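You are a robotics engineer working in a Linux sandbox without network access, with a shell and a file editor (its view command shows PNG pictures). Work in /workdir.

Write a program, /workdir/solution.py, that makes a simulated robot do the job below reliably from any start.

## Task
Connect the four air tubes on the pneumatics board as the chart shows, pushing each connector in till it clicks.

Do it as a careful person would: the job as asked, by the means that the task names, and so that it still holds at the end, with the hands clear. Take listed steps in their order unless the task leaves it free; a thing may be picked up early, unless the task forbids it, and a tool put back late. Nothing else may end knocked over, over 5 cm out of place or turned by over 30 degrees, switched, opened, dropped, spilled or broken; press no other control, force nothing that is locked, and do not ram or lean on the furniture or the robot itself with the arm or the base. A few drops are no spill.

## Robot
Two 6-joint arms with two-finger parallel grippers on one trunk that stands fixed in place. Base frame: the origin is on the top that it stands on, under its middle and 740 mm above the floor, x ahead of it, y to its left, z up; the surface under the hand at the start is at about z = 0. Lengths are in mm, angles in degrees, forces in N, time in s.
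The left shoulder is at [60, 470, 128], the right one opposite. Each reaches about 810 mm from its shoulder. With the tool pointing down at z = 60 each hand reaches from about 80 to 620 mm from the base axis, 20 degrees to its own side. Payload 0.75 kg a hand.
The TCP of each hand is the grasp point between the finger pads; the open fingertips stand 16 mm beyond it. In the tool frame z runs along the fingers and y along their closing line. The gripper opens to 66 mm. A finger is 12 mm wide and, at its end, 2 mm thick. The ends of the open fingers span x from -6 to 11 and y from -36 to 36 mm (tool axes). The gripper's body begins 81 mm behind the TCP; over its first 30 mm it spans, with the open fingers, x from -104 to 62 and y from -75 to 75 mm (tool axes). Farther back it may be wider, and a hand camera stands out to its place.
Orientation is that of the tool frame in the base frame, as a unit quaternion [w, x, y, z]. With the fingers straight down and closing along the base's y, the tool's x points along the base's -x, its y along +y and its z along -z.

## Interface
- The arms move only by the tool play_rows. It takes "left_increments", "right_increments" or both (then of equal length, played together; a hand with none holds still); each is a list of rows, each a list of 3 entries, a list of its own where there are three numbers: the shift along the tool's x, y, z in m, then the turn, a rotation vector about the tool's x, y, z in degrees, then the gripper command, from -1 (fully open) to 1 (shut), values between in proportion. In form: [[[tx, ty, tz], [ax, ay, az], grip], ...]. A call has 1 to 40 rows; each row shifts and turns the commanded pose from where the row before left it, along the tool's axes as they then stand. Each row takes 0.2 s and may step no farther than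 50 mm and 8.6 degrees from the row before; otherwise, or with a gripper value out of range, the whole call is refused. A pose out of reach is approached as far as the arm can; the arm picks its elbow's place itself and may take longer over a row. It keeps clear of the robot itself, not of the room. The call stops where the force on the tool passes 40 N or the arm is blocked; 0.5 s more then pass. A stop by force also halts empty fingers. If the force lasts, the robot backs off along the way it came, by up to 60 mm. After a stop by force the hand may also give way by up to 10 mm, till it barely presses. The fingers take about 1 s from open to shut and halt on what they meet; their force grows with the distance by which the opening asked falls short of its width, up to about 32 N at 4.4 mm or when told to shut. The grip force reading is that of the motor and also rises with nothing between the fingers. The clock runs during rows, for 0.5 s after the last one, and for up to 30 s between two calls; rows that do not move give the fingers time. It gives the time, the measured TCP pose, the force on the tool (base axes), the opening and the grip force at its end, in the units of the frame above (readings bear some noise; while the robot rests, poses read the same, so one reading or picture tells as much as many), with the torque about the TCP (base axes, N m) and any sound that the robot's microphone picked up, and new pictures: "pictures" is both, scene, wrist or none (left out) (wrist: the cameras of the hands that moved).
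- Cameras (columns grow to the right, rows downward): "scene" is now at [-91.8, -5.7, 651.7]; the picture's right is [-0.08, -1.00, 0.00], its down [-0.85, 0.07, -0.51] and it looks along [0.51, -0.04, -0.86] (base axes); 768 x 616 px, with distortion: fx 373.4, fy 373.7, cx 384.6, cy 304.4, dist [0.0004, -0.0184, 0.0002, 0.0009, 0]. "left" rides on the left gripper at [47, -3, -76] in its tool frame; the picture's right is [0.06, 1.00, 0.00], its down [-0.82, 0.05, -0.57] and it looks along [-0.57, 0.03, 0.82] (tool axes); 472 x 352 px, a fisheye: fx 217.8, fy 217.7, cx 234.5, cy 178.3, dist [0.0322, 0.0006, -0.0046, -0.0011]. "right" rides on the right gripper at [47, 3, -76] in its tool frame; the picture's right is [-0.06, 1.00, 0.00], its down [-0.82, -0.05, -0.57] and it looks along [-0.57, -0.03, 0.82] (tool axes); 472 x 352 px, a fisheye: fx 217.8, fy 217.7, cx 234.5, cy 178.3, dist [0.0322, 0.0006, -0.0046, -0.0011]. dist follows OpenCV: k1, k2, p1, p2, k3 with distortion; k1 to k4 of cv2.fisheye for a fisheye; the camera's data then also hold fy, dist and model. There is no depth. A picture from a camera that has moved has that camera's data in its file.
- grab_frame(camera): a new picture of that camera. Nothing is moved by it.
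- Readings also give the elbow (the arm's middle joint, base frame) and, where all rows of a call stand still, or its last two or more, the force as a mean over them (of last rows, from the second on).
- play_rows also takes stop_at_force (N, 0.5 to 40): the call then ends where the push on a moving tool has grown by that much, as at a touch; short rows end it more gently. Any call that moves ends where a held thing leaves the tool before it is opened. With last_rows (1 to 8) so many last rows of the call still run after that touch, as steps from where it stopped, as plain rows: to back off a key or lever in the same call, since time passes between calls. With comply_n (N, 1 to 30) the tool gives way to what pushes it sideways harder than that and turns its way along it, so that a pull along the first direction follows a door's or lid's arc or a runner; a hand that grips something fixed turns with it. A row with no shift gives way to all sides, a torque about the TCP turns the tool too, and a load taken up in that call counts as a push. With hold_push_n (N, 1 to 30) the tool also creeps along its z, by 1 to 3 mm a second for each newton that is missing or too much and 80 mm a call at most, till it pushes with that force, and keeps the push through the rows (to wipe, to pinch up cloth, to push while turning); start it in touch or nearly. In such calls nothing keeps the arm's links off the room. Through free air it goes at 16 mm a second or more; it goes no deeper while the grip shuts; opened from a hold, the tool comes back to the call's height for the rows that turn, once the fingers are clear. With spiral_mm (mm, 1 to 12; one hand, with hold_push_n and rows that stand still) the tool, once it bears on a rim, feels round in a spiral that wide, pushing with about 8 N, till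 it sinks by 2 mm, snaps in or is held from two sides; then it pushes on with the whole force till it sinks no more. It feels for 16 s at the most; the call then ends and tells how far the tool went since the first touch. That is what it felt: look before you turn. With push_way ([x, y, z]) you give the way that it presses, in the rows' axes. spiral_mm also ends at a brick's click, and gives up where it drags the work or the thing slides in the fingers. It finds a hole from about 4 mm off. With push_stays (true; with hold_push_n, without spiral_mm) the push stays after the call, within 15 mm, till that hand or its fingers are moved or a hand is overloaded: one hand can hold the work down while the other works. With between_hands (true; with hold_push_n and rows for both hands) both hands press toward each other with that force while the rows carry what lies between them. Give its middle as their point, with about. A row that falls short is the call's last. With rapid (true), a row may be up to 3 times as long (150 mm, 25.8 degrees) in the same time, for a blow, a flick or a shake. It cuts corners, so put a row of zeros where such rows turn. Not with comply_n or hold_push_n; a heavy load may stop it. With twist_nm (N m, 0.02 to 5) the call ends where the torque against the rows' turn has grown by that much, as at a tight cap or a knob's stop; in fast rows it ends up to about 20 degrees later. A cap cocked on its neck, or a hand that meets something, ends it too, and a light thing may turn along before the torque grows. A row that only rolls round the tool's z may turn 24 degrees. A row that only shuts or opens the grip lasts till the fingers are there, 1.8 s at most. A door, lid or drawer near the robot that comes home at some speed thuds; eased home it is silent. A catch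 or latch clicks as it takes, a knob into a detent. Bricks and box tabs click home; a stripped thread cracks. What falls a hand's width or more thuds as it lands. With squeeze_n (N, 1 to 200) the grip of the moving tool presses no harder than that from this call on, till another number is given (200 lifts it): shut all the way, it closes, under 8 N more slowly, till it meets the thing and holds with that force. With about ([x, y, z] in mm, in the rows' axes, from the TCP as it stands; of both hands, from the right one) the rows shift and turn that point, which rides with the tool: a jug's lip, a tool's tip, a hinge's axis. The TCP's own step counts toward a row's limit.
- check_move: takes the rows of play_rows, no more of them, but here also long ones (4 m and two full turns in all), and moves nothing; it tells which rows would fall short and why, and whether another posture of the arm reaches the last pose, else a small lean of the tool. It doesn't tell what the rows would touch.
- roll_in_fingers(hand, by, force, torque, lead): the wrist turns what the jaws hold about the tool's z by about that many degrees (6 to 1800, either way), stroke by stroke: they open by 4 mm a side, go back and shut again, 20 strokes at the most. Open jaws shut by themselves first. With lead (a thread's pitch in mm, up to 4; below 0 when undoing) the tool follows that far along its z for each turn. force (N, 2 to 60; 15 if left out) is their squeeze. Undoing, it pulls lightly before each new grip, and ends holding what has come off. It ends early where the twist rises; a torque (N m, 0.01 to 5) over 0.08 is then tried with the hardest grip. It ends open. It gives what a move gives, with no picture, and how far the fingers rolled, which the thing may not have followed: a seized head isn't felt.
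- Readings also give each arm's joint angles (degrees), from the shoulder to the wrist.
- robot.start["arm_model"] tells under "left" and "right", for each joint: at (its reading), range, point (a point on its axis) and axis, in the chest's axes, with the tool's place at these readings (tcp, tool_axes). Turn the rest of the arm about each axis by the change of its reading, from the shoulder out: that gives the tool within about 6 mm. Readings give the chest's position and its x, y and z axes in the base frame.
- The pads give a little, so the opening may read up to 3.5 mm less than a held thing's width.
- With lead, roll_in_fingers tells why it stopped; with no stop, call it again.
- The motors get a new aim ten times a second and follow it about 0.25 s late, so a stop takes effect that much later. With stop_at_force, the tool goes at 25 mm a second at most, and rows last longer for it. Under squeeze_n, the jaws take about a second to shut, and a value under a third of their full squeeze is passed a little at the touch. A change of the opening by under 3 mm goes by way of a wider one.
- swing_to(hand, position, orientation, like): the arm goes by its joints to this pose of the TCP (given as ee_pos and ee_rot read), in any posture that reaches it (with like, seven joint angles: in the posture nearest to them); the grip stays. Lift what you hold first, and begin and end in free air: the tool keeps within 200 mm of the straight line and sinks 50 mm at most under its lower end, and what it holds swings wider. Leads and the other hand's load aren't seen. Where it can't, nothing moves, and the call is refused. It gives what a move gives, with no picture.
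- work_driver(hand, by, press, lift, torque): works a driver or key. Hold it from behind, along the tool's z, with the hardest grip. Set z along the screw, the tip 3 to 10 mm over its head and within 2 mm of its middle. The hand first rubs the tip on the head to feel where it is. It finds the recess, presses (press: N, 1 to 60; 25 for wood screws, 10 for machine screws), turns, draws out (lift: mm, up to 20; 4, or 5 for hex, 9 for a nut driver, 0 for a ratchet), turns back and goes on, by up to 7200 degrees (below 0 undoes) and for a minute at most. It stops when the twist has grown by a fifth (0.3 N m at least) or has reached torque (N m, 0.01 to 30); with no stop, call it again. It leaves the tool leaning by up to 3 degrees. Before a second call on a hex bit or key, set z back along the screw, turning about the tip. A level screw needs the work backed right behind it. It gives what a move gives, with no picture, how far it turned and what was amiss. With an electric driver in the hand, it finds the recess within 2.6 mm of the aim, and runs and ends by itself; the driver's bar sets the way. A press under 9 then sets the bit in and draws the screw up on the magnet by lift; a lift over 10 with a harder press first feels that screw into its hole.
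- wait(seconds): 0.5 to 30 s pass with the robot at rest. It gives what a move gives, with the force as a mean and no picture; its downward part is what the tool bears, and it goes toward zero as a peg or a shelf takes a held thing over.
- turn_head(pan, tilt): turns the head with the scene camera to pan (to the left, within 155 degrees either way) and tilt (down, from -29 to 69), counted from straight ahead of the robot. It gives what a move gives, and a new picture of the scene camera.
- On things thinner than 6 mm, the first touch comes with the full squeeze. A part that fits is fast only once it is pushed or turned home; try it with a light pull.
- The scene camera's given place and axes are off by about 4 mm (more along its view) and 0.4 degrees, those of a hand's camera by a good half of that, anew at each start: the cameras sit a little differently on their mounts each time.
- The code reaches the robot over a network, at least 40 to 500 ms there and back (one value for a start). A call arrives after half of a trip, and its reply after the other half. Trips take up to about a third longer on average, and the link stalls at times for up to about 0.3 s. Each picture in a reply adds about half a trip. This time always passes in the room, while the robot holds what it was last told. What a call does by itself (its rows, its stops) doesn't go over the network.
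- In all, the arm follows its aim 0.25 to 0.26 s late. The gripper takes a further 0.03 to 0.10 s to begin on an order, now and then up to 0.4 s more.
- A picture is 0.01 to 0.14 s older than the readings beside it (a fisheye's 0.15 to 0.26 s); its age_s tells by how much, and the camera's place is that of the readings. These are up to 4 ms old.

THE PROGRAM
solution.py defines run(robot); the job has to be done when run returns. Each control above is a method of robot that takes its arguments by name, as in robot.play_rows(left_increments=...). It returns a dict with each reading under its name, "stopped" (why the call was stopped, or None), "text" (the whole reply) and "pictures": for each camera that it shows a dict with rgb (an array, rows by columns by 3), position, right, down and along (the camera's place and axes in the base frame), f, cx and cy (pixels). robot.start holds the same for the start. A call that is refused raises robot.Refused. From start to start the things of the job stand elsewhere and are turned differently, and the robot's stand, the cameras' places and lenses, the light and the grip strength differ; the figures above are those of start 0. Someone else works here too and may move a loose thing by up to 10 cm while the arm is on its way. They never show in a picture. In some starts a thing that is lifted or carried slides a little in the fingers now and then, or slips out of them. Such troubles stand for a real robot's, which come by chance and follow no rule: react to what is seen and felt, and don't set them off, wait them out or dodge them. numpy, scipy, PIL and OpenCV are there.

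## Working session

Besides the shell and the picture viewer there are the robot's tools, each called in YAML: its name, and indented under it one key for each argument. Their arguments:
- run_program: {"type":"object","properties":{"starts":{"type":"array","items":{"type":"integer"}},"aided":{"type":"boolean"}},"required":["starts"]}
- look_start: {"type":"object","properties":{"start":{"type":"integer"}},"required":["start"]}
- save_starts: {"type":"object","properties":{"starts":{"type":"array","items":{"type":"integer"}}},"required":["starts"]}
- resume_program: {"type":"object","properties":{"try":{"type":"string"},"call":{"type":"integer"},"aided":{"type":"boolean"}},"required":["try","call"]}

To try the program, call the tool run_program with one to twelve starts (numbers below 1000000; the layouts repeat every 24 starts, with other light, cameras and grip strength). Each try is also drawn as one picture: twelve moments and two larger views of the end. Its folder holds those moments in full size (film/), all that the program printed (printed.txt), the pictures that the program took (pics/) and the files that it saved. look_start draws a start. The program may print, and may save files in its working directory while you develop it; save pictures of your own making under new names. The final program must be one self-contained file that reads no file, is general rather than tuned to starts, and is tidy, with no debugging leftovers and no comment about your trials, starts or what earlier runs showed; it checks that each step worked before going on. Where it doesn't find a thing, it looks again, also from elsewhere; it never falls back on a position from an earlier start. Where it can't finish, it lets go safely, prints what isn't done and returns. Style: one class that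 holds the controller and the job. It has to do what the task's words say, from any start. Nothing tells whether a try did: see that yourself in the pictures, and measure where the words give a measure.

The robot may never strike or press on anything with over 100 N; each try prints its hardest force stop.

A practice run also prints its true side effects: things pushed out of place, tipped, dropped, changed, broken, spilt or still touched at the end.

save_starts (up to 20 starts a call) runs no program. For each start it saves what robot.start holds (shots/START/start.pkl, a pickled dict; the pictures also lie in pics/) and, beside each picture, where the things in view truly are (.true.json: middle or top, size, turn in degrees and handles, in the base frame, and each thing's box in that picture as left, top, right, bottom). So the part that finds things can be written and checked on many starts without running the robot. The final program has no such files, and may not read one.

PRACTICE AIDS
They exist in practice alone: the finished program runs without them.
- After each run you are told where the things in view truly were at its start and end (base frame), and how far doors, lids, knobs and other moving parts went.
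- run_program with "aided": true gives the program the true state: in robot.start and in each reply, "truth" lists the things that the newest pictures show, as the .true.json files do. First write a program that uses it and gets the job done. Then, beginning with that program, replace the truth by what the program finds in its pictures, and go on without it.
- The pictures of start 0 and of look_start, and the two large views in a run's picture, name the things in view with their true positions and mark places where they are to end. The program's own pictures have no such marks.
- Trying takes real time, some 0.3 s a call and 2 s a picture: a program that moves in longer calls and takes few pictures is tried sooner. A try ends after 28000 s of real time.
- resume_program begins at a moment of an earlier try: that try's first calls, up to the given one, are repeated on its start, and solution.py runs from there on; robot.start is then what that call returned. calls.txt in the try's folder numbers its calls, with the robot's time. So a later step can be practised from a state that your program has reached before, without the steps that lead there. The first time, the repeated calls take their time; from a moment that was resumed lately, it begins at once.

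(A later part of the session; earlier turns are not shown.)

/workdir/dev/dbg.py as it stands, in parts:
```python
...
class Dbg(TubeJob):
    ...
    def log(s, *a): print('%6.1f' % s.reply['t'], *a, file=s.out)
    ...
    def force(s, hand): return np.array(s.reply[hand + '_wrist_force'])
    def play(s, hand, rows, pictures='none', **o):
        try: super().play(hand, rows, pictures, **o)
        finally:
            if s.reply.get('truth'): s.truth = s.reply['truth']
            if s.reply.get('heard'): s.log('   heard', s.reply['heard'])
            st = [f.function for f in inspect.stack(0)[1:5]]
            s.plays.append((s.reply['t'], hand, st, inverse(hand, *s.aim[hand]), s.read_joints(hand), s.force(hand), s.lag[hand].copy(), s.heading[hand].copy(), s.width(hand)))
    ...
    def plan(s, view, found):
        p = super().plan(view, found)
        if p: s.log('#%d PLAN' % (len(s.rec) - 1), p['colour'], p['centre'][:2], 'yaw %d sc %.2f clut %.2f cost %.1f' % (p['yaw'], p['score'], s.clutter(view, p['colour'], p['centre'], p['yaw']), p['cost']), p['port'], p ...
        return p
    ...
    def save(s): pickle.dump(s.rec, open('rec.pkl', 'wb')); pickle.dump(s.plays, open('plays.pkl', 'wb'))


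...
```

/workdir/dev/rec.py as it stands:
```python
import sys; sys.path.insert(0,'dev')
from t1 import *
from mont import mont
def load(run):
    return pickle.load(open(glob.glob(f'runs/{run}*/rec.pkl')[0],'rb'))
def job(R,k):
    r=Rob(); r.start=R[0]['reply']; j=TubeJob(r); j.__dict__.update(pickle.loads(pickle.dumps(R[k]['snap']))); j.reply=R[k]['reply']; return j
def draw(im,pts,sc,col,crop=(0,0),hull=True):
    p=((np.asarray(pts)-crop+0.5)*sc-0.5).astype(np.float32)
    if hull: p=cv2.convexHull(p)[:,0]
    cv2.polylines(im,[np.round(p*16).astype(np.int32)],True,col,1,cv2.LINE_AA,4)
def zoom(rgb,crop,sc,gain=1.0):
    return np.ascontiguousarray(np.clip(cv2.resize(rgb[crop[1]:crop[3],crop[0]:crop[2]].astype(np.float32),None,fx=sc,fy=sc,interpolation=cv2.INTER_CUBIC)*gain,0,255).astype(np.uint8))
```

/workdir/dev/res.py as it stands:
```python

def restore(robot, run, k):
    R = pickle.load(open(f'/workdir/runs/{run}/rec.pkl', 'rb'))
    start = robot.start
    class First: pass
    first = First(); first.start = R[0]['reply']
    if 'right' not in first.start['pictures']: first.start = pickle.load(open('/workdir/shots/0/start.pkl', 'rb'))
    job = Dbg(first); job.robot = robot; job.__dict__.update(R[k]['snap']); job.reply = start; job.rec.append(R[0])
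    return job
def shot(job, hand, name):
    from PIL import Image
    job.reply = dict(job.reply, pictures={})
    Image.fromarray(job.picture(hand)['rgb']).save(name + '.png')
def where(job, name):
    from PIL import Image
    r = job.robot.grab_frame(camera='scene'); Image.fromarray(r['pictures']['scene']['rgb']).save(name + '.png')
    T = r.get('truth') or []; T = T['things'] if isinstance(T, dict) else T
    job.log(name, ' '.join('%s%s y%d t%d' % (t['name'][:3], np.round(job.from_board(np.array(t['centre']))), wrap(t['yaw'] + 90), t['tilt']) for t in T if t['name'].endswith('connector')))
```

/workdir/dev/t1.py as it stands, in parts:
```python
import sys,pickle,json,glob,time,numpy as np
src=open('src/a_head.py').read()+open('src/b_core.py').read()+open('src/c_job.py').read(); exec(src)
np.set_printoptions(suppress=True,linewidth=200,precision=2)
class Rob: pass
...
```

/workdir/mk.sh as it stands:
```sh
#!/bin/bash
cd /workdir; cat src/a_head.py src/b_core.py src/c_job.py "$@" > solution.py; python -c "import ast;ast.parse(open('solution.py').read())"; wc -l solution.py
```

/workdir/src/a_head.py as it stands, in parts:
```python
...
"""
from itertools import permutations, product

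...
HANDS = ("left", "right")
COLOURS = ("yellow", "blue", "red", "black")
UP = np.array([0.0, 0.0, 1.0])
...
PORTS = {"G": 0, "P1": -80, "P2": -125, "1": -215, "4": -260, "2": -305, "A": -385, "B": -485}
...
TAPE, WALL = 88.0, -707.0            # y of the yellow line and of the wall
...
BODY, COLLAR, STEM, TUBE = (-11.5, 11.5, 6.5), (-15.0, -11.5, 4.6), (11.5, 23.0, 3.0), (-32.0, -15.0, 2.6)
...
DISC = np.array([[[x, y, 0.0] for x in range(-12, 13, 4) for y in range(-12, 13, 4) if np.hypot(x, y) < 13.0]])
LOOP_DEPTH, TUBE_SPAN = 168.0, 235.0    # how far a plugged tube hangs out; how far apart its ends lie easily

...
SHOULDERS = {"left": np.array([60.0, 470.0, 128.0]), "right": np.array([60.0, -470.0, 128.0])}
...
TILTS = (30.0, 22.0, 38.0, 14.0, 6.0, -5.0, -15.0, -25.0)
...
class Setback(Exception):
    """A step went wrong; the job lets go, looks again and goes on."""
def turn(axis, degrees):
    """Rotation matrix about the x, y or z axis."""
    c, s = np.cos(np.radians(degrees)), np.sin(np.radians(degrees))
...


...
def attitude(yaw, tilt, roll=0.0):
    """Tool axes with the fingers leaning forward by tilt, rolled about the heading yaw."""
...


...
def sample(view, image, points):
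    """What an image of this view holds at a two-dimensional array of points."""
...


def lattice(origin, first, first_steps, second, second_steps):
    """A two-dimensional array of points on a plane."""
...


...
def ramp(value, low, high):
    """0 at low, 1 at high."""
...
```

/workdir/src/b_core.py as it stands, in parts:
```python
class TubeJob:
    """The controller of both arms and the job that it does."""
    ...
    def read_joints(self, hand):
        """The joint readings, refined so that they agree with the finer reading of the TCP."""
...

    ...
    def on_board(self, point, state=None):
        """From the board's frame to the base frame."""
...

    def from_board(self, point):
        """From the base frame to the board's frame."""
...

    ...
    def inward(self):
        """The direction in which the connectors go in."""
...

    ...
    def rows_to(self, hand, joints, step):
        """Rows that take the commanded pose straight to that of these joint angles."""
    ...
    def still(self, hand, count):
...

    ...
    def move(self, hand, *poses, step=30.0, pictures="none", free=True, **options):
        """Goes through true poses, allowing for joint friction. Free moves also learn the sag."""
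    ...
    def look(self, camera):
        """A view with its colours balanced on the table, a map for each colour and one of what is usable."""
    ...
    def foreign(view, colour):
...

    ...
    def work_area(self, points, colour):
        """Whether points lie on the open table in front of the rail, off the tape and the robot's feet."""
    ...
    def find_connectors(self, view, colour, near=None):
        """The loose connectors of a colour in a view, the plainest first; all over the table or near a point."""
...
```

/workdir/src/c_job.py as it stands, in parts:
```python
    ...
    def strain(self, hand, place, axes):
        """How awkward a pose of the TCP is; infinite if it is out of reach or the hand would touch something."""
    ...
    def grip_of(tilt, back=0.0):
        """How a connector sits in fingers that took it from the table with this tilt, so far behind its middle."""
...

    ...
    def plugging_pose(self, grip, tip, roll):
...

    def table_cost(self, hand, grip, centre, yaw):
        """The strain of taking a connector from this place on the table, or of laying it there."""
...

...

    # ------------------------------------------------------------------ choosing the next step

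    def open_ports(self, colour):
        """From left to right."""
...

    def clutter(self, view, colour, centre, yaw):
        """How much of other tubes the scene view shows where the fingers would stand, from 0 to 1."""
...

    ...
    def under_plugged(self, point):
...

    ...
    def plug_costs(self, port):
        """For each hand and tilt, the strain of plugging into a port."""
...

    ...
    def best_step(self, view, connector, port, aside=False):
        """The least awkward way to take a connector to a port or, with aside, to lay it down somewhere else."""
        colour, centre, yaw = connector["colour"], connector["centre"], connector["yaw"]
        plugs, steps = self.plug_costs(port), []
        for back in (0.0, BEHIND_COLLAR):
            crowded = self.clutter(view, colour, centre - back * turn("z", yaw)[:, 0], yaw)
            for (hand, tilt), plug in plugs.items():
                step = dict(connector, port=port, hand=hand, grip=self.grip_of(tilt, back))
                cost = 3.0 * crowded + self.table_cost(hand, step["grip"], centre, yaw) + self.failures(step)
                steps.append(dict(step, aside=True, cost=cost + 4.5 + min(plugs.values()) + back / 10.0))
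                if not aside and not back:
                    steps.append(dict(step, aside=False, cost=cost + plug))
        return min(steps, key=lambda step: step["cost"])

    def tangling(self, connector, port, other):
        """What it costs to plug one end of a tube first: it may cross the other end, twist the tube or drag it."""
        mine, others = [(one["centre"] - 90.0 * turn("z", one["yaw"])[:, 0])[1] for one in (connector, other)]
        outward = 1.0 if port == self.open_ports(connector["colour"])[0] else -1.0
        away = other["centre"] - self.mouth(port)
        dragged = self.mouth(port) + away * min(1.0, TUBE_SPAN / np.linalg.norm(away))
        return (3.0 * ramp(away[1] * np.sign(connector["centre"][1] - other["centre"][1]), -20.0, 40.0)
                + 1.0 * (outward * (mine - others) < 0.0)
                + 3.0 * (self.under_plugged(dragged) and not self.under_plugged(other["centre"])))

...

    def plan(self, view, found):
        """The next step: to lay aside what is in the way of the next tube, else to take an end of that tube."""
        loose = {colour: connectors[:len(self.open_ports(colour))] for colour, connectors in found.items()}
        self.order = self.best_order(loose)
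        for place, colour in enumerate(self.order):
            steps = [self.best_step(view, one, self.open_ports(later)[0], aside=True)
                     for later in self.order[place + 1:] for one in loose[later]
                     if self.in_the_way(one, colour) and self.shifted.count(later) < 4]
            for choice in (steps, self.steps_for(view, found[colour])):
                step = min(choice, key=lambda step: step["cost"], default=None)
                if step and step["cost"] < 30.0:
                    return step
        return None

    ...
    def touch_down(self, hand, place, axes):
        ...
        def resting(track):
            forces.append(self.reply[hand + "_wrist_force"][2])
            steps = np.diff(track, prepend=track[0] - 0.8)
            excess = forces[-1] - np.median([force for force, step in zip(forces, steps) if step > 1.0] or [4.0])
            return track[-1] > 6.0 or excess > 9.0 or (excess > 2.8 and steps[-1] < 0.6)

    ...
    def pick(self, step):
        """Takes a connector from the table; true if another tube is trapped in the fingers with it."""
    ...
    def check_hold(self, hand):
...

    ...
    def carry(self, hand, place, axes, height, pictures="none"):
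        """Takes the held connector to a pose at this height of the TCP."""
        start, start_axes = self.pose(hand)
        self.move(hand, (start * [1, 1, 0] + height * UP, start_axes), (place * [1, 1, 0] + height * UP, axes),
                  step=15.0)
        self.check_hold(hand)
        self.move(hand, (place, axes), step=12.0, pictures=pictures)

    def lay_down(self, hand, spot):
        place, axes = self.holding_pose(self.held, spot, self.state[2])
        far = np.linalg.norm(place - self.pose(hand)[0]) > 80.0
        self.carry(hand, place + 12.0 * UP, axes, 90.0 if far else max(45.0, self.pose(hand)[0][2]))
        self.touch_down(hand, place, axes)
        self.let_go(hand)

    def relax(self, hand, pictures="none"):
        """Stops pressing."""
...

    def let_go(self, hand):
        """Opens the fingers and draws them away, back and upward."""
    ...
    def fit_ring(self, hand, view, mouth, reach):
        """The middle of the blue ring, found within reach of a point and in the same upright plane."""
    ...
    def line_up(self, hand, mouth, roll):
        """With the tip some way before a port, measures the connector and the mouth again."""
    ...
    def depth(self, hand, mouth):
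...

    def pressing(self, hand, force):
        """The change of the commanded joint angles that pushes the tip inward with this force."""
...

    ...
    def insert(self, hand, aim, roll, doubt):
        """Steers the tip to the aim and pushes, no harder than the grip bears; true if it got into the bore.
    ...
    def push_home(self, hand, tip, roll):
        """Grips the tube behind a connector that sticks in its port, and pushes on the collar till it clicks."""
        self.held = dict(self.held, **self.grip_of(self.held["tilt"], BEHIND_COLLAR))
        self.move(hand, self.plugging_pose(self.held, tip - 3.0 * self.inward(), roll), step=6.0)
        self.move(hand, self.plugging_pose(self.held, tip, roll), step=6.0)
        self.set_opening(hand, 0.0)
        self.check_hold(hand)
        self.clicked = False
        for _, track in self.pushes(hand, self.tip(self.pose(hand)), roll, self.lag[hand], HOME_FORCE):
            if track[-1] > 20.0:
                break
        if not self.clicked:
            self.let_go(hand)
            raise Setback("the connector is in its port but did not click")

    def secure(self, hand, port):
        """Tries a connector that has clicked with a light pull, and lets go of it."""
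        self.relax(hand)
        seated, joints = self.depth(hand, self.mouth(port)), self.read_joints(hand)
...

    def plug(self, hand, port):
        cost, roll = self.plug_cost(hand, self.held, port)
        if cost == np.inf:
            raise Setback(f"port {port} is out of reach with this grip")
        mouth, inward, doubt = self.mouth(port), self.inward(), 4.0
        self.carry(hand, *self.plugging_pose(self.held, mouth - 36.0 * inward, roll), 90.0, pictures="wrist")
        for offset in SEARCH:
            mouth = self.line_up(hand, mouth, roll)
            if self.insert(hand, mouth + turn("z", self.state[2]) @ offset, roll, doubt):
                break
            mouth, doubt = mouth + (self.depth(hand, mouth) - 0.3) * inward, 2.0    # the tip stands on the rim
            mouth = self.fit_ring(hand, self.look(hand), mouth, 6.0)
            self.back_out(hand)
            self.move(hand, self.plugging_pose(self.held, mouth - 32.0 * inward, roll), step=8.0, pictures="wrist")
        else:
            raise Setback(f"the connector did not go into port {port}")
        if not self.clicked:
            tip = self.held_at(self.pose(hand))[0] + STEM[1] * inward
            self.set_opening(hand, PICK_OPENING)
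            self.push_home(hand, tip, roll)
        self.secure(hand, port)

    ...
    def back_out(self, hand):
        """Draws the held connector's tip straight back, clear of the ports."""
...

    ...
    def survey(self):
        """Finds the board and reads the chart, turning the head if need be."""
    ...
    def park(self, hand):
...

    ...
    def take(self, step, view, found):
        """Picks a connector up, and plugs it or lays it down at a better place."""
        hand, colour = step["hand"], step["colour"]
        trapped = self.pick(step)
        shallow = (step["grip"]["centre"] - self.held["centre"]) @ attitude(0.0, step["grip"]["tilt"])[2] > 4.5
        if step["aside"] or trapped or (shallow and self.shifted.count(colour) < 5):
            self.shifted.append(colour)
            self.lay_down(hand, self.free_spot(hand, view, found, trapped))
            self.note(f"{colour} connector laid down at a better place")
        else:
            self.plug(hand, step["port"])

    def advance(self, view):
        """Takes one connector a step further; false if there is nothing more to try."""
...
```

View /workdir/v/m.png

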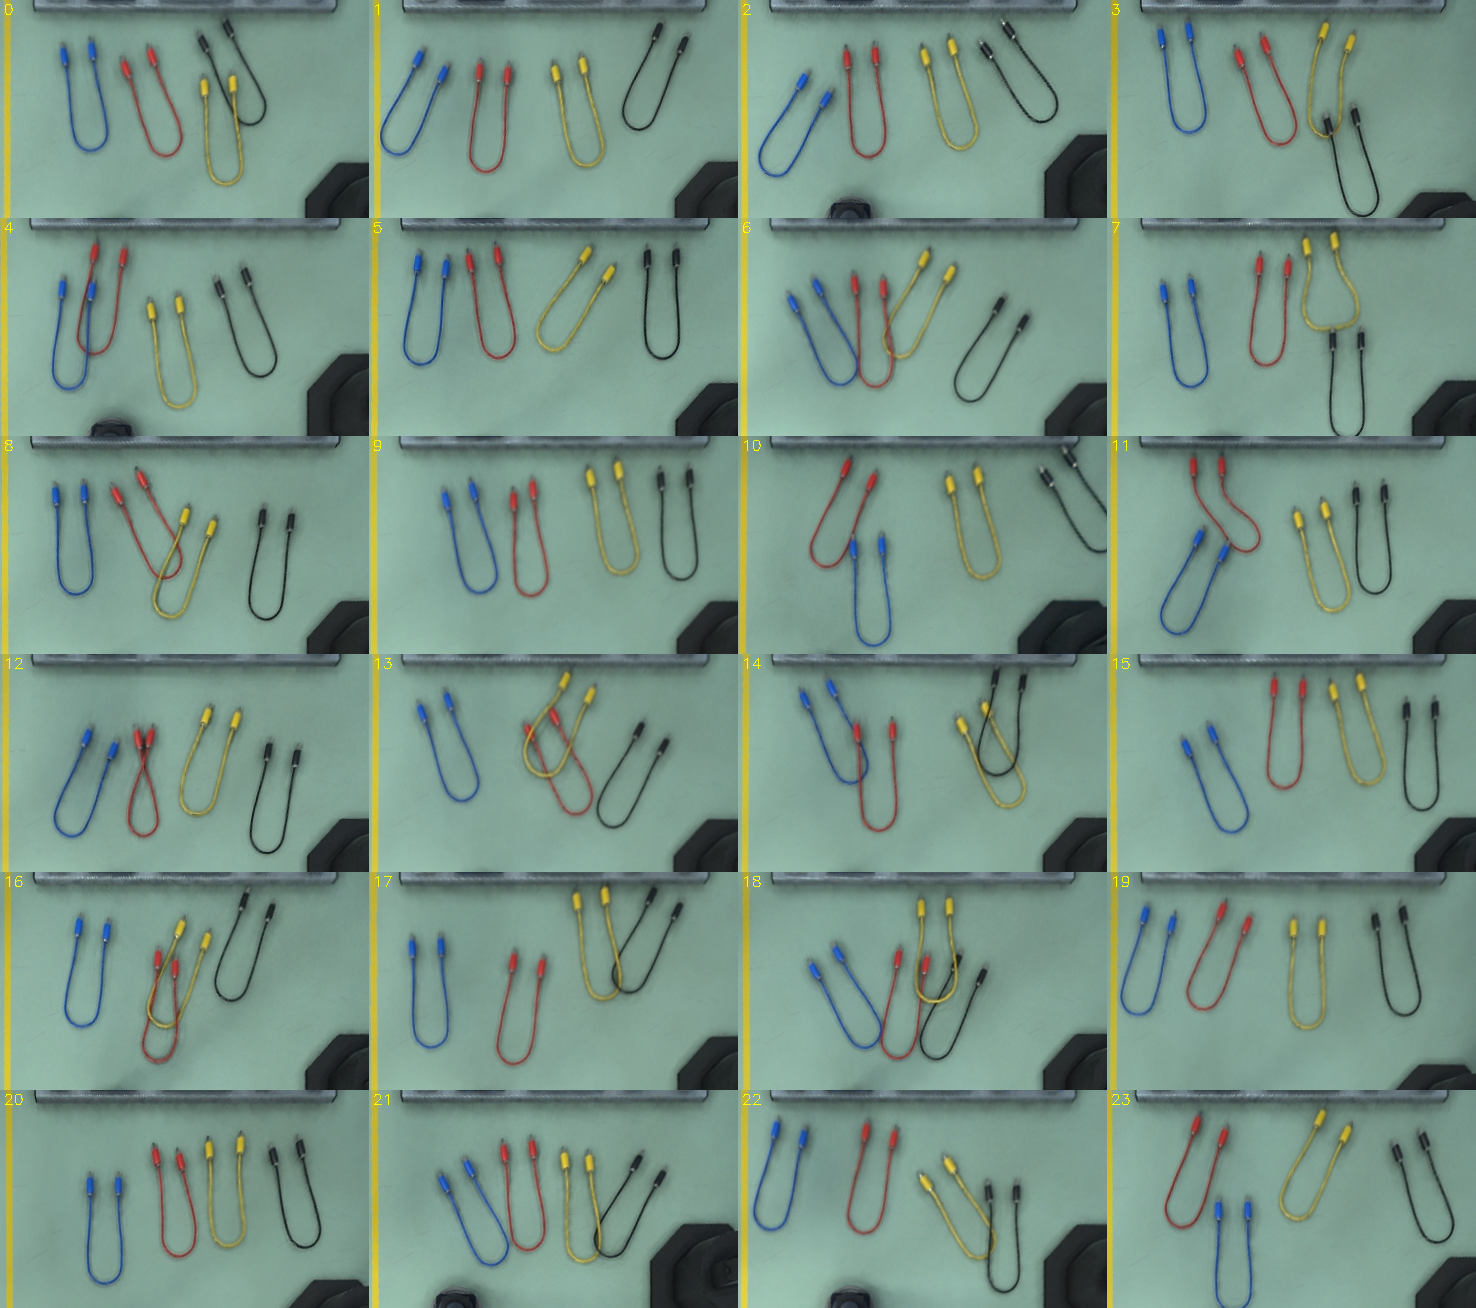

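```bash
cd /workdir && cat > dev/t11.py <<'E'
import sys; sys.path.insert(0,'dev')
from t1 import *
np.set_printoptions(precision=1)
for s in (0,3,10,21,22):
    r=Rob(); r.start=pickle.load(open(f'shots/{s}/start.pkl','rb')); j=TubeJob(r); j.survey(); j.calibrated={'left','right'}
    print(s,np.round(j.state[:3]),' | '.join(p+' '+' '.join('%s%.1f'%(h[0],min(c for (hh,t),c in j.plug_costs(p).items() if hh==h)) for h in HANDS) for p in PORTS))
    if s in (0,3):
      for h in HANDS:
        print(h)
        for x in (-50,-100,-150):
            o=''
            for y in range(60,-520,-60):
                b=min((j.strain(h,j.on_board([x,y,385]),attitude(yaw,t)),yaw,t) for yaw in range(-80,81,20) for t in (30,45,60,75,90))
                o+=' %4.1f/%3d/%2d'%b if b[0]<np.inf else '     --     '
            print('%4d'%x,o)
E
python dev/t11.py; cat dev/c2.py; grep -h "touch" runs/020*/out.txt | awk '{gsub(/[\[\]]/,""); print int($5)}' | sort -n | uniq -c | tr '\n' ';'
```

```text
0 [419. 107.   0.] G l0.1 r7.7 | P1 l0.4 r2.9 | P2 l2.6 r0.8 | 1 l7.8 r0.2 | 4 l12.6 r0.2 | 2 linf r0.2 | A linf r0.3 | B linf r0.1
left
 -50   0.1/-60/60  0.1/-40/60  0.2/-80/75  0.3/-80/75  0.7/-80/75  1.3/-80/90  8.7/-60/90     --          --          --     
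-100   0.1/-60/60  0.1/-60/60  0.1/-60/60  0.3/-40/75  0.5/-80/75  1.1/-40/90  2.4/-80/90     --          --          --     
-150   0.0/-60/60  0.1/-60/60  0.1/-60/60  0.2/-40/75  0.5/-80/75  0.9/-60/75  1.8/-60/90     --          --          --     
right
 -50   2.2/ 80/90  1.0/ 40/90  0.5/ 40/75  0.3/ 80/75  0.3/ 20/75  0.3/ 80/60  0.3/ 80/60  0.2/ 80/60  0.1/ 60/60  0.1/ 40/60
-100   1.7/ 80/90  0.8/ 80/75  0.4/ 80/75  0.3/ 60/60  0.3/ 20/60  0.3/  0/60  0.3/-20/75  0.3/ 80/60  0.1/ 60/60  0.1/ 40/60
-150   1.5/ 80/75  0.6/ 60/75  0.3/ 40/75  0.3/ 40/60  0.3/ 20/60  0.3/  0/60  0.5/-20/75  0.4/ 80/75  0.1/ 80/60  0.0/ 40/60
3 [469.  55.   0.] G l0.3 r4.8 | P1 l3.3 r0.6 | P2 l6.1 r0.2 | 1 linf r0.2 | 4 linf r0.2 | 2 linf r0.2 | A linf r0.3 | B linf r0.0
left
 -50   0.2/-40/60  0.3/-20/75  0.5/-40/75  0.9/-80/90  1.8/-40/90     --          --          --          --          --     
-100   0.1/-40/60  0.2/-60/60  0.3/-80/75  0.7/-40/75  1.2/-80/90  5.8/-60/90     --          --          --          --     
-150   0.1/-40/60  0.1/-60/60  0.2/-40/75  0.4/-80/75  1.0/-40/90  2.1/-80/90     --          --          --          --     
right
 -50   1.5/ 40/90  0.8/ 80/90  0.5/ 40/75  0.3/ 20/75  0.2/ 40/60  0.1/ 40/60  0.1/ 40/60  0.1/ 40/60  0.1/ 20/60  0.0/ 20/60
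-100   1.1/ 40/90  0.6/ 40/75  0.3/ 80/75  0.2/ 60/60  0.1/ 60/60  0.1/ 60/60  0.1/ 60/60  0.1/ 40/60  0.0/ 40/60  0.0/ 20/60
-150   0.9/ 40/90  0.4/ 80/75  0.2/ 40/75  0.1/ 60/60  0.1/ 80/60  0.1/ 80/60  0.1/ 80/60  0.1/ 60/60  0.0/ 40/60  0.0/ 20/60
10 [423.  46.   0.] G l0.2 r3.9 | P1 l3.4 r0.3 | P2 l6.1 r0.2 | 1 linf r0.2 | 4 linf r0.2 | 2 linf r0.2 | A linf r0.3 | B linf r0.0
21 [371.  65.   0.] G l0.1 r4.7 | P1 l2.2 r0.8 | P2 l4.5 r0.1 | 1 l9.2 r0.2 | 4 linf r0.2 | 2 linf r0.2 | A linf r0.3 | B linf r0.0
22 [370. 103.   0.] G l0.1 r6.8 | P1 l0.5 r2.5 | P2 l2.6 r0.5 | 1 l7.4 r0.2 | 4 l9.5 r0.2 | 2 linf r0.2 | A linf r0.4 | B linf r0.1
import sys; sys.path.insert(0,'dev')
from rec import *
P=pickle.load(open(glob.glob(f'runs/{sys.argv[1]}*/plays.pkl')[0],'rb'))
last=None
for t,h,st,cmd,q,F,lag,hd,w in P:
    if 'touch_down' in st and 'creep' in st:
        z=forward(h,q)[0][2]; zc=forward(h,cmd)[0][2]
        if last is None: print('\n%.0f %s'%(t,h),end=': ')
        print('%.1f/%.0f(%.0f)'%(z,zc,F[2]),end=' '); last=1
    else: last=None
      2 -5;      5 -4;      1 -3;      2 -2;      6 -1;     86 0;     39 1;     12 2;      7 3;      3 4;      1 5;      1 7;      2 10;      2 11;      1 12;      2 13;
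```

```bash
cd /workdir && for r in 020_start28 020_start30 020_start32 020_start37; do echo $r; grep -B4 -A2 -E "touch +\[ *-?[0-9.]+ +-?[0-9.]+ +(7|1[0-9])\." runs/$r/out.txt | cut -c1-170 | sed -E 's/ +/ /g' | head -16; done; python dev/c2.py 020_start30 | cut -c1-200 | head -30
```

```text
020_start28
 204.9 #28 PLAN red [309.5 32.6] yaw 43 sc 0.98 clut 0.27 cost 2.5 B right 30.0 redyelblu
 212.9 #30 again2 [314.4 42.4 3.1] [-0.9 -1.3 0.6] yaw 43->44 p0 sc 0.94 cov 0.00 TRUE[-1.2 -2.2 2.9] y44 t90
 220.8 touch [-0.5 1.3 0. ] 6 F9
 220.8 #31 again1 [312.7 39.9 6.5] [2. 0.8 0. ] yaw 44->43 p0 sc 0.83 cov 0.05 TRUE[ 0.4 0.3 -0.5] y44 t90
 228.8 touch [-1.5 0.9 10.6] 5 F2
 228.8 #32 again1 [312.4 39.2 6.5] [-0.3 -0.7 0. ] yaw 43->43 p0 sc 0.84 cov 0.03 TRUE[ 0.7 1. -0.5] y44 t90
 230.8 NOTE the right fingers do not hold the connector (opening 0.0)
--
 628.0 #74 again2 [241.7 54. 3.8] [ 0.6 1. -1.7] yaw 38->38 p0 sc 0.92 cov 0.01 TRUE[-1.8 1.5 2.2] y-141 t90
 628.0 room [12.5 7.5] mate 0
 636.8 touch [1.8 0.5 2.8] 7 F6
 636.8 #75 again1 [237.3 52. 9.2] [1.3 2.7 0. ] yaw 38->38 p0 sc 0.73 cov 0.04 TRUE[1.6 4.5 0.8] y-135 t102
 648.7 touch [2.1 2.6 7.4] 9 F3
 648.7 #76 again1 [239.4 50.2 9.2] [ 2. -1.8 0. ] yaw 38->39 p0 sc 0.69 cov 0.06 TRUE[ 2.6 5.3 -3.2] y-139 t90
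 652.8 crowding 0.020
--
020_start30
 608.8 #79 PLAN blue [226.6 98. ] yaw 77 sc 0.91 clut 0.00 cost 2.4 P2 right 30.0 blu
 616.7 #81 again2 [234.2 98.9 6.2] [ 0.4 0.2 -1.3] yaw 80->79 p0 sc 0.92 cov 0.00 TRUE[-1.9 4.2 0.8] y79 t90
 623.8 touch [0.5 1.3 1.9] 6 F8
 623.8 #82 again1 [234. 95.9 8.4] [0.5 0.3 0. ] yaw 79->78 p0 sc 0.84 cov 0.03 TRUE[-1.8 7.2 -1.4] y79 t90
 630.4 touch [ 0.1 -0.2 12. ] 4 F0
 630.4 #83 again1 [234.1 96.2 8.4] [0.1 0.3 0. ] yaw 78->79 p0 sc 0.86 cov 0.02 TRUE[-1.8 6.9 -1.4] y79 t90
 632.1 NOTE the right fingers do not hold the connector (opening 0.0)
020_start32
 227.8 #31 PLAN yellow [122. -36.] yaw -137 sc 0.97 clut 0.06 cost 1.2 P1 left 30.0 yelblaredblu
 236.6 #33 again2 [114. -42.3 6.9] [-0. -0.1 -0.6] yaw -138->-137 p1 sc 0.93 cov 0.00 TRUE[2. 2. 0.1] y-136 t87
 243.9 touch [-1. 0.1 3.1] 6 F7
 243.9 #34 again1 [116.9 -40.4 9.6] [ 0. -1. 0.] yaw -137->-136 p1 sc 0.82 cov 0.00 TRUE[-1. 0.2 -2.6] y-136 t87
 251.9 touch [ 1.6 0.8 11.3] 5 F1
 251.9 #35 again1 [116.8 -40.3 9.6] [-0.1 0.1 0. ] yaw -136->-136 p1 sc 0.82 cov 0.00 TRUE[-0.9 0.1 -2.6] y-136 t87
 255.6 crowding 0.000
--
 504.8 #64 PLAN red [371.4 -55.5] yaw 7 sc 0.98 clut 0.29 cost 4.5 2 right 38.0 redblu
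 511.7 #66 again2 [375.1 -55.3 3.4] [-3.9 -2.2 3.9] yaw 8->7 p1 sc 0.90 cov 0.02 TRUE[-5.1 1.8 3.6] y8 t90
 518.3 touch [0.7 0.4 0.8] 5 F7
 518.3 #67 again1 [370.2 -56. 7.3] [3.1 0.2 0. ] yaw 7->7 p1 sc 0.80 cov 0.05 TRUE[-0.2 2.5 -0.3] y8 t90
 526.7 touch [-1.2 -0.5 10.9] 5 F1
 526.7 #68 again1 [370.4 -56.1 7.3] [ 0.2 -0.1 0. ] yaw 7->7 p1 sc 0.81 cov 0.02 TRUE[-0.4 2.6 -0.3] y8 t90
 528.5 NOTE the right fingers do not hold the connector (opening 0.0)
020_start37
 69.2 #13 PLAN blue [278. 35.1] yaw 30 sc 0.93 clut 0.14 cost 5.9 P2 right 30.0 ASIDE yelblaredblu
 76.5 #15 again2 [278.2 42.2 5.3] [-0.3 -0.8 0.8] yaw 32->31 p0 sc 0.91 cov 0.02 TRUE[-1.6 -0.3 1.7] y32 t90
 83.5 touch [ 1.8 -1.1 1.5] 6 F6
 83.5 #16 again1 [275.5 40.5 8. ] [1. 0.5 0. ] yaw 31->31 p0 sc 0.77 cov 0.03 TRUE[ 1.1 1.4 -1. ] y32 t90
 90.2 touch [-0.1 2.6 13. ] 4 F0
 90.2 #17 again1 [275.7 40.5 8. ] [ 0.2 -0.1 0. ] yaw 31->30 p0 sc 0.82 cov 0.03 TRUE[ 0.9 1.5 -1. ] y32 t90
 92.0 NOTE the right fingers do not hold the connector (opening 0.2)

36 left: 24.9/25(3) 23.7/23(4) 20.9/21(3) 19.9/19(3) 18.9/17(5) 18.8/15(9) 
51 left: 31.6/33(3) 28.8/31(2) 26.9/29(2) 25.6/27(3) 23.1/25(4) 21.3/23(4) 20.3/21(4) 17.5/19(4) 17.4/17(6) 17.3/15(6) 
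78 left: 29.8/28(3) 28.1/26(4) 25.8/24(3) 22.8/22(4) 20.6/20(4) 18.3/18(2) 18.3/16(10) 
92 left: 30.0/30(4) 28.6/28(4) 26.0/25(4) 22.9/23(4) 21.1/21(4) 18.5/19(4) 18.1/17(7) 18.1/15(10) 
118 left: 20.9/25(2) 17.8/23(3) 13.5/21(3) 14.5/19(3) 13.0/17(5) 13.0/15(4) 13.2/13(4) 13.2/11(3) 13.3/9(9) 
180 left: 20.9/23(4) 17.6/21(4) 15.5/19(3) 11.6/17(4) 11.8/15(7) 
220 left: 30.0/31(2) 27.1/29(2) 23.9/27(3) 22.7/25(2) 21.5/23(3) 20.8/21(3) 19.4/19(3) 17.9/17(3) 17.9/15(7) 
247 left: 27.2/26(2) 24.5/24(3) 21.9/22(4) 20.4/20(3) 18.0/17(2) 16.7/15(5) 16.7/13(7) 
303 right: 25.7/22(4) 23.4/20(4) 21.5/18(4) 19.9/16(4) 17.7/14(4) 15.0/12(4) 13.7/10(3) 13.3/8(11) 
360 right: 25.7/22(4) 23.8/20(3) 21.7/18(4) 19.2/16(4) 16.9/14(4) 15.2/12(4) 14.9/10(11) 
437 right: 23.1/21(2) 20.5/19(2) 19.3/17(3) 16.5/14(3) 14.9/12(3) 13.9/11(4) 13.5/9(9) 
496 right: 30.2/28(3) 26.8/26(2) 25.5/24(4) 23.5/21(3) 21.7/19(4) 21.7/17(8) 
554 right: 22.5/23(2) 18.5/21(2) 17.4/19(2) 15.6/17(2) 13.7/14(3) 12.8/12(6) 12.8/10(7) 
596 right: 25.4/23(3) 22.6/21(3) 20.9/18(4) 18.1/16(3) 18.0/14(7) 
619 right: 32.5/33(3) 30.4/31(4) 27.8/29(2) 24.0/27(2) 24.1/25(5) 24.1/23(8) 
628 right: 33.6/48(-3) 33.4/46(-3) 33.6/44(-1) 33.8/42(1) 
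652 right: 29.6/33(2) 27.2/31(2) 27.4/29(3) 25.2/27(1) 24.4/25(3) 23.5/23(8) 23.5/21(7) 
714 right: 23.2/22(3) 21.1/20(3) 17.6/18(2) 16.2/16(3) 15.1/14(3) 14.1/12(3) 14.1/10(6) 14.0/8(6) 14.0/6(9) 
```

```bash
cd /workdir && cat > dev/t12.py <<'E'
import sys; sys.path.insert(0,'dev')
from t1 import *
def touch(j,view,colour):
    points = j.on_board(lattice(3.0 * UP, [1,0,0], np.arange(-330, -12, 2.0), [0,1,0], np.arange(-600, TAPE - 12, 2.0)))
    inside = j.work_area(points, "yellow")
    mine, others = [sample(view, paint, points) * inside > 0.5 for paint in (view[colour], j.foreign(view, colour))]
    return (ndimage.binary_dilation(mine, iterations=3) & others).sum()
for s in range(24):
    r=Rob(); r.start=pickle.load(open(f'shots/{s}/start.pkl','rb')); j=TubeJob(r); j.survey(); v=j.look('scene')
    print(s,' '.join('%s %3d'%(c[:3],touch(j,v,c)) for c in COLOURS), end=' || ' if s%2==0 else '\n')
E
python dev/t12.py; head -12 runs/020_start28/calls.txt | cut -c1-150
```

```text
0 yel  33 blu   1 red   0 bla  48 || 1 yel   0 blu   3 red  18 bla  29
2 yel   0 blu   0 red   7 bla   7 || 3 yel  17 blu   1 red   1 bla  15
4 yel   1 blu  15 red  16 bla  45 || 5 yel   2 blu   6 red   7 bla  20
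6 yel  13 blu   0 red  14 bla   6 || 7 yel   0 blu   1 red   3 bla   4
8 yel  19 blu   3 red  40 bla  17 || 9 yel   0 blu   0 red   2 bla   2
10 yel   0 blu  11 red  10 bla  22 || 11 yel   0 blu  16 red   9 bla  30
12 yel   0 blu   0 red  21 bla  34 || 13 yel  42 blu   0 red  47 bla  14
14 yel  54 blu   0 red   6 bla  77 || 15 yel   0 blu   1 red   5 bla   7
16 yel  81 blu   0 red  86 bla  35 || 17 yel  57 blu   1 red   4 bla  63
18 yel 103 blu   3 red  50 bla 135 || 19 yel   0 blu   2 red   1 bla   3
20 yel   3 blu   5 red   3 bla  15 || 21 yel  68 blu   3 red   0 bla  65
22 yel  43 blu   2 red  11 bla  45 || 23 yel   0 blu   0 red   7 bla  11
1 5.0 s play_rows
2 7.0 s play_rows
3 9.2 s play_rows
4 12.8 s play_rows
5 16.2 s play_rows
6 18.4 s play_rows
7 21.0 s play_rows
8 25.0 s play_rows
9 25.2 s grab_frame
10 29.9 s play_rows
11 32.8 s play_rows
12 34.9 s play_rows
```

```bash
cd /workdir && cat > dev/t12.py <<'E'
import sys; sys.path.insert(0,'dev')
from t1 import *
def touch(j,view,colour):
    points = j.on_board(lattice(3.0 * UP, [1,0,0], np.arange(-330, -12, 2.0), [0,1,0], np.arange(-600, TAPE - 12, 2.0)))
    inside = j.work_area(points, "yellow")
    masks = {c: sample(view, view[c], points) * inside > 0.4 for c in COLOURS}
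    masks['black'] &= ~ndimage.binary_dilation(masks['red']|masks['blue']|masks['yellow'], iterations=2)
    masks['black'] = ndimage.binary_opening(masks['black'], np.ones((2,2)))
    mine = masks.pop(colour)
    return (ndimage.binary_dilation(mine, iterations=5) & np.any(list(masks.values()),axis=0)).sum()
for s in range(24):
    r=Rob(); r.start=pickle.load(open(f'shots/{s}/start.pkl','rb')); j=TubeJob(r); j.survey(); v=j.look('scene')
    print(s,' '.join('%s %3d'%(c[:3],touch(j,v,c)) for c in COLOURS), end=' || ' if s%2==0 else '\n')
E
python dev/t12.py
```

```text
0 yel  23 blu   8 red   3 bla  66 || 1 yel   0 blu   0 red  10 bla  25
2 yel   0 blu   0 red   4 bla  10 || 3 yel  31 blu   0 red   0 bla  23
4 yel   0 blu  38 red  42 bla  25 || 5 yel   0 blu   0 red  15 bla  25
6 yel  44 blu   0 red  65 bla  29 || 7 yel   3 blu   0 red   8 bla  13
8 yel  31 blu   6 red  70 bla  20 || 9 yel   0 blu   0 red   7 bla   8
10 yel   0 blu  15 red   8 bla  37 || 11 yel   0 blu  18 red   0 bla  23
12 yel   0 blu   6 red   7 bla  38 || 13 yel  79 blu   0 red  91 bla  32
14 yel  33 blu  10 red  34 bla  98 || 15 yel   0 blu   9 red  18 bla  41
16 yel  99 blu   0 red 134 bla   0 || 17 yel  59 blu   0 red   4 bla  85
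18 yel  79 blu   9 red 117 bla 118 || 19 yel   0 blu   4 red  14 bla  33
20 yel   0 blu   0 red   0 bla   0 || 21 yel  30 blu   0 red   0 bla  55
22 yel  45 blu   8 red  12 bla 104 || 23 yel   0 blu   0 red  11 bla  22
```

```bash
cd /workdir && cat > dev/t12.py <<'E'
import sys; sys.path.insert(0,'dev')
from t1 import *
def touch(j,view,colour):
    points = j.on_board(lattice(3.0 * UP, [1,0,0], np.arange(-330, -12, 2.0), [0,1,0], np.arange(-600, TAPE - 12, 2.0)))
    inside = j.work_area(points, "yellow")
    masks = {}
    for c in COLOURS:
        labels = ndimage.label(sample(view, view[c], points) * inside > 0.5, np.ones((3,3)))[0]
        masks[c] = (labels > 0) & (np.bincount(labels.ravel())[labels] > 50)
    mine = masks.pop(colour)
    return (ndimage.binary_dilation(mine, iterations=4) & np.any(list(masks.values()),axis=0)).sum()
for s in range(24):
    r=Rob(); r.start=pickle.load(open(f'shots/{s}/start.pkl','rb')); j=TubeJob(r); j.survey(); v=j.look('scene')
    print(s,' '.join('%s %3d'%(c[:3],touch(j,v,c)) for c in COLOURS), end=' || ' if s%2==0 else '\n')
E
python dev/t12.py
```

```text
0 yel  38 blu   0 red   0 bla  57 || 1 yel   0 blu   0 red   0 bla   0
2 yel   0 blu   0 red   0 bla   0 || 3 yel   4 blu   0 red   0 bla   3
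4 yel   0 blu   0 red   0 bla   0 || 5 yel   0 blu   0 red   0 bla   0
6 yel   0 blu   0 red   0 bla   0 || 7 yel   0 blu   0 red   0 bla   0
8 yel   0 blu   0 red   0 bla   0 || 9 yel   0 blu   0 red   0 bla   0
10 yel   0 blu   0 red   0 bla   0 || 11 yel   0 blu   0 red   0 bla   0
12 yel   0 blu   0 red   0 bla   0 || 13 yel   0 blu   0 red   0 bla   0
14 yel  33 blu   0 red   0 bla  61 || 15 yel   0 blu   0 red   0 bla   0
16 yel   0 blu   0 red   0 bla   0 || 17 yel  74 blu   0 red   0 bla  69
18 yel  37 blu   0 red   0 bla  47 || 19 yel   0 blu   0 red   0 bla   0
20 yel   0 blu   0 red   0 bla   0 || 21 yel  84 blu   0 red   0 bla  68
22 yel   0 blu   0 red   0 bla   0 || 23 yel   0 blu   0 red   0 bla   0
```

```bash
cd /workdir && cat > dev/t12.py <<'E'
import sys; sys.path.insert(0,'dev')
from t1 import *
def touch(j,view,c):
    points = j.on_board(lattice(3.0 * UP, [1,0,0], np.arange(-350, -12, 2.0), [0,1,0], np.arange(-600, TAPE - 12, 2.0)))
    paint = sample(view, np.max([view[colour] for colour in COLOURS], axis=0), points) * j.work_area(points, "yellow")
    labels = ndimage.label(ndimage.binary_dilation(paint > 0.3, iterations=2))[0]
    own = labels[np.linalg.norm(points - c['centre'], axis=-1) < 15.0].max()
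    return 4*(labels == own).sum()//100
for s in range(24):
    r=Rob(); r.start=pickle.load(open(f'shots/{s}/start.pkl','rb')); j=TubeJob(r); j.survey(); v=j.look('scene')
    print(s,' '.join('%s %3d'%(c[:3],touch(j,v,j.find_connectors(v,c)[0])) for c in COLOURS), end=' || ' if s%2==0 else '\n')
E
python dev/t12.py
```

```text
0 yel 111 blu  20 red   8 bla 111 || 1 yel  58 blu  25 red  51 bla  55
2 yel  60 blu  49 red  51 bla  58 || 3 yel 114 blu  51 red  23 bla 114
4 yel  57 blu  78 red  78 bla  57 || 5 yel  55 blu  55 red  54 bla  62
6 yel  70 blu  18 red  15 bla  52 || 7 yel  79 blu  50 red  20 bla  26
8 yel  92 blu  52 red  92 bla  59 || 9 yel  57 blu  20 red  13 bla  60
10 yel  59 blu  70 red  24 bla  32 || 11 yel  56 blu  63 red  10 bla  56
12 yel  58 blu  50 red  50 bla  57 || 13 yel  71 blu   9 red  71 bla  53
14 yel 101 blu   8 red  13 bla 101 || 15 yel  56 blu  43 red   8 bla  59
16 yel  96 blu  50 red  96 bla  55 || 17 yel 107 blu  13 red  14 bla 107
18 yel 193 blu 193 red 193 bla 193 || 19 yel  53 blu   7 red   8 bla  60
20 yel  60 blu  50 red  51 bla  59 || 21 yel 108 blu  48 red  50 bla 108
22 yel  98 blu  20 red  19 bla  98 || 23 yel  55 blu  22 red  24 bla  62
```

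```bash
cd /workdir && python - <<'E'
import re
p='src/c_job.py'; s=open(p).read()
def rep(a,b,cnt=1):
    global s
    assert s.count(a)>=1, a
    s=s.replace(a,b,cnt)

# --- hanging pose
rep('''    # ------------------------------------------------------------------ choosing the next step
''','''    def hanging_pose(self, hand, spot):
        """The least strain of letting a held tube hang free above a spot, and the pose that gives it."""
        x, y, _ = spot - SHOULDERS[hand]
        ways = []
        for yaw, tilt in product(np.degrees(np.arctan2(y, x)) + np.array([0.0, -30.0, 30.0]), (45.0, 60.0, 75.0, 90.0)):
            overhang = 68.0 * np.cos(np.radians(tilt - TILTS[0])) * turn("z", yaw)[:, 0]
            pose = spot * [1, 1, 0] + HOIST * UP + overhang, attitude(yaw, tilt)
            ways.append((self.strain(hand, *pose) + tilt / 100.0, pose))
        return min(ways, key=lambda way: way[0])

    def trailing_pose(self, port, spot):
        """Where the TCP passes on its way down from above a spot to a port."""
        return self.on_board([self.from_board(spot)[0] + 25.0, PORTS[port], 200.0]), attitude(self.state[2], TILTS[0])

    # ------------------------------------------------------------------ choosing the next step
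''')

a=s.index('    def tangling(self'); b=s.index('    def plan(self')
s=s[:a]+'''    def landing(self, view, hand, port):
        """The cost of the best spot for the free end of a tube whose first end goes to this port, and that spot.

        The end comes to lie on the side of its own port, pointing away from the first one.
        """
        colour = self.wiring[port]
        second, = set(self.open_ports(colour)) - {port}
        side, plugs = np.sign(PORTS[second] - PORTS[port]), self.plug_costs(second)
        spots = []
        for back, across in product((125.0, 155.0, 185.0, 215.0), (90.0, 120.0, 150.0, 180.0)):
            spot = self.on_board([-back, PORTS[port] + side * across, BODY[2]])
            cost = self.hanging_pose(hand, spot)[0] + self.strain(hand, *self.trailing_pose(port, spot))
            cost += ((back + across - 295.0) / 45.0) ** 2 + 2.5 * self.under_plugged(spot)
            cost += 8.0 * ramp(self.from_board(spot)[1], TAPE - 50.0, TAPE - 20.0)
            for stray in (-1.0, 0.0, 1.0):
                yaw = self.state[2] + side * 90.0 + 25.0 * stray
                cost += 1.5 * self.clutter(view, colour, spot + 25.0 * stray * self.inward(), yaw)
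                cost += min([plug + self.table_cost(other, self.grip_of(tilt), spot, yaw)
                             for (other, tilt), plug in plugs.items() if tilt in TILTS[:2]] + [12.0]) / 3.0
            spots.append((cost, spot))
        return min(spots, key=lambda spot: spot[0])

    def steps_for(self, view, connectors):
        """The steps that the ends of one tube allow, each with a cost that includes the other end's."""
        ports = self.open_ports(connectors[0]["colour"])
        for (rank, connector), port in product(enumerate(connectors[:3]), ports):
            step = self.best_step(view, connector, port)
            cost = step["cost"] + 6.0 * max(0.0, 0.85 - step["score"]) + 4.0 * (rank >= len(ports))
            later, spot = self.landing(view, step["hand"], port) if len(ports) == 2 else (np.inf, None)
            yield dict(step, cost=cost + min(later, 12.0) * (len(ports) - 1), landing=spot if later < np.inf else None)

'''+s[b:]

# --- aside penalty
rep('''                steps.append(dict(step, aside=True, cost=cost + 4.5 + min(plugs.values()) + back / 10.0))''',
'''                detour = 4.5 + 1.5 * self.shifted.count(colour) + back / 10.0
                steps.append(dict(step, aside=True, cost=cost + detour + min(plugs.values())))''')

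# --- touch down
rep('''            excess = forces[-1] - np.median([force for force, step in zip(forces, steps) if step > 1.0] or [4.0])''',
'''            moving = [max(force, 2.5) for force, step in zip(forces, steps) if step > 1.0]
            excess = forces[-1] - np.median(moving or [4.0])''')

# --- carry and hoist
rep('''        """Takes the held connector to a pose at this height of the TCP."""
        start, start_axes = self.pose(hand)
        self.move(hand, (start * [1, 1, 0] + height * UP, start_axes), (place * [1, 1, 0] + height * UP, axes),
                  step=15.0)
        self.check_hold(hand)
        self.move(hand, (place, axes), step=12.0, pictures=pictures)
''','''        """Takes the held connector to a pose, with the TCP at this height or above."""
        start, start_axes = self.pose(hand)
        self.move(hand, (start + max(0.0, height - start[2]) * UP, start_axes), (place * [1, 1, 0] + height * UP, axes),
                  step=15.0)
        self.check_hold(hand)
        self.move(hand, (place, axes), step=12.0, pictures=pictures)

    def hoist(self, hand, port, spot):
        """Lifts the held tube clear of all others, and lowers it so that its free end comes to lie at a spot."""
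        place, axes = self.pose(hand)
        self.move(hand, (place + 70.0 * UP, axes), self.hanging_pose(hand, place - 30.0 * self.inward())[1], step=20.0)
        self.check_hold(hand)
        self.move(hand, self.hanging_pose(hand, spot)[1], step=20.0)
        self.check_hold(hand)
        self.move(hand, self.trailing_pose(port, spot), step=15.0)
''')
rep('''90.0 if far else max(45.0, self.pose(hand)[0][2]))''','''90.0 if far else 45.0)''')
rep('''    def plug(self, hand, port):
        cost, roll''','''    def plug(self, hand, port, height):
        cost, roll''')
rep('''mouth - 36.0 * inward, roll), 90.0, pictures="wrist")''','''mouth - 36.0 * inward, roll), height, pictures="wrist")''')
rep('''        else:
            self.plug(hand, step["port"])
''','''        elif step["landing"] is None:
            self.plug(hand, step["port"], 140.0)
        else:
            self.hoist(hand, step["port"], step["landing"])
            self.plug(hand, step["port"], 90.0)
''')

# --- ring hidden on the rim
rep('''            mouth = self.fit_ring(hand, self.look(hand), mouth, 6.0)
''','''            with suppress(Setback):                                                 # and may hide the ring
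                mouth = self.fit_ring(hand, self.look(hand), mouth, 6.0)
''')

# --- late click
rep('''            if track[-1] > 20.0:
                break
        if not self.clicked:
            self.let_go(hand)
            raise Setback("the connector is in its port but did not click")
''','''            if track[-1] > 20.0:
                break
        if not self.clicked:
            self.play(hand, self.still(hand, 3))
        if not self.clicked:
            self.let_go(hand)
        if not self.clicked:
            raise Setback("the connector is in its port but did not click")
''')
open(p,'w').write(s)
p='src/a_head.py'; s=open(p).read()
rep('from itertools import','from contextlib import suppress\nfrom itertools import')
rep('''LOOP_DEPTH, TUBE_SPAN = 168.0, 235.0    # how far a plugged tube hangs out; how far apart its ends lie easily''',
'''LOOP_DEPTH = 168.0                  # how far a plugged tube hangs out from the ports
HOIST = 420.0                       # a tube held by one end at this height hangs free''')
open(p,'w').write(s)
p='dev/dbg.py'; s=open(p).read()
rep("''.join(c[:3] for c in s.order))","''.join(c[:3] for c in s.order), '' if p.get('landing') is None else 'L%s' % np.round(p['landing'][:2]))")
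open(p,'w').write(s)
E
grep -n "let_go(hand)" src/c_job.py | head -20; grep -h -A12 "did not click" runs/020_start45/out.txt | head -0; grep -B6 -A3 "did not click" runs/020_start45/out.txt | sed -E 's/ +/ /g' | cut -c1-420 | head -42
```

```text
382:        self.let_go(hand)
498:            self.let_go(hand)
513:        self.let_go(hand)
612:                    self.let_go(hand)
 735.1 #82 held [ 3.8 0. 16.8] -> [ 3.8 0. 16.9] tilt 28->27 sc 0.69 w 10.6 t90 TRUE[ 4.5 -0.3 -1.3] y-1 t85
 737.2 #83 ring [0. 0. 0.8] tip-ring [-14.6 1.2 0.3]
 763.8 #84 held [ 3.8 0. 16.9] -> [ 3.3 -0.1 17. ] tilt 27->27 sc 0.39 w 10.6 t89 TRUE[ 3.5 -0.5 -3.4] y-3 t81
 763.8 insert roll 0.0 True False -6.3(5) -4.4(5) -2.6(6)[1.0,-0.0] -1.2(3) 0.5(5) 1.5(5) 2.9(6)[0.0,0.3] 2.9(6) 3.9(9) 4.9(11) 7.4(12)[0.1,1.4] 7.5(13) 7.9(17) 8.3(19) 8.7(20)[-0.1,0.9] 9.1(23) 9.5(28) 10.1(4)
 790.4 heard snap
 794.3 home True 0.0(-5)[0.0,0.0] 1.7(3) 2.0(6) 2.6(9) 3.1(9)[-0.6,1.5] 4.2(12) 5.2(14) 6.1(16) 7.0(21)[-0.8,2.5] 8.0(23) 9.3(25) 9.7(27) 10.8(25)[-1.2,3.6] 11.5(28)
 794.3 NOTE the connector is in its port but did not click
 802.1 seated 4 1.00
 833.0 home False 0.0(5)[0.0,0.0] 0.9(5) 1.9(8) 2.5(11) 3.2(13)[-0.4,0.3] 3.7(16) 4.5(16) 5.0(21) 5.7(23)[-0.9,1.2] 6.2(28) 6.3(29) 6.8(32)
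 833.0 NOTE the connector is in its port but did not click
 841.2 seated 4 0.98
 873.0 home False 0.0(4)[0.0,0.0] 0.8(7) 1.2(11) 2.1(10) 2.4(15)[-0.8,0.6] 3.0(15) 3.5(19) 3.7(22) 4.9(22)[-1.1,1.1] 5.0(24) 5.4(24) 6.3(25) 6.8(31)[-1.5,1.5]
 873.0 NOTE the connector is in its port but did not click
 881.0 seated 4 0.98
 911.6 home False 0.0(3)[0.0,0.0] 1.2(3) 1.7(8) 2.3(10) 2.7(13)[-0.3,0.2] 3.1(14) 4.3(16) 4.8(22) 5.1(25)[-0.2,0.2] 5.6(27) 6.3(29) 6.8(31)
 911.6 NOTE the connector is in its port but did not click
 919.7 seated 4 0.95
 946.7 seated 4 0.95
 973.5 seated 4 0.99
```

```bash
cd /workdir && python - <<'E'
p='src/c_job.py'; s=open(p).read()
a='''            self.play(hand, self.still(hand, 3))
        if not self.clicked:
            self.let_go(hand)
        if not self.clicked:
            raise'''
b='''            self.play(hand, self.still(hand, 3))
            self.relax(hand)
        if not self.clicked:
            self.let_go(hand)
            raise'''
assert a in s
open(p,'w').write(s.replace(a,b))
E
cat > dev/x1.py <<'E'
def run(robot):
    global PUSH_FORCE
    job = restore(robot, '020_start28', 7); hand = 'right'
    view = job.look('scene'); c = min(job.find_connectors(view, 'black')[:2], key=lambda c: c['centre'][1])
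    job.pick(dict(c, hand=hand, grip=job.grip_of(30.0), port='A'))
    mouth, inward, roll = job.mouth('A'), job.inward(), 0.0
    job.carry(hand, *job.plugging_pose(job.held, mouth - 36.0 * inward, roll), 90.0, pictures="wrist")
    for PUSH_FORCE in (13.5, 16.0, 18.5, 21.0, 23.5):
        mouth = job.line_up(hand, mouth, roll)
        job.insert(hand, mouth, roll, 4.0); where(job, 'in%d' % PUSH_FORCE)
        job.relax(hand); d0 = job.depth(hand, mouth)
        for f in (5, 8, 11):
            job.play(hand, job.rows_to(hand, job.read_joints(hand) + job.lag[hand] + job.pressing(hand, -f), 4.0) + job.still(hand, 2))
            job.log('pull', f, '%.1f -> %.1f' % (d0, job.depth(hand, mouth)), job.force(hand))
        where(job, 'out%d' % PUSH_FORCE)
        if job.clicked: break
        job.back_out(hand); job.move(hand, job.plugging_pose(job.held, mouth - 32.0 * inward, roll), step=8.0, pictures="wrist")
    job.let_go(hand); job.park(hand)
    job.save()
E
./mk.sh dev/dbg.py dev/res.py dev/x1.py
```

```text
1506 solution.py
```

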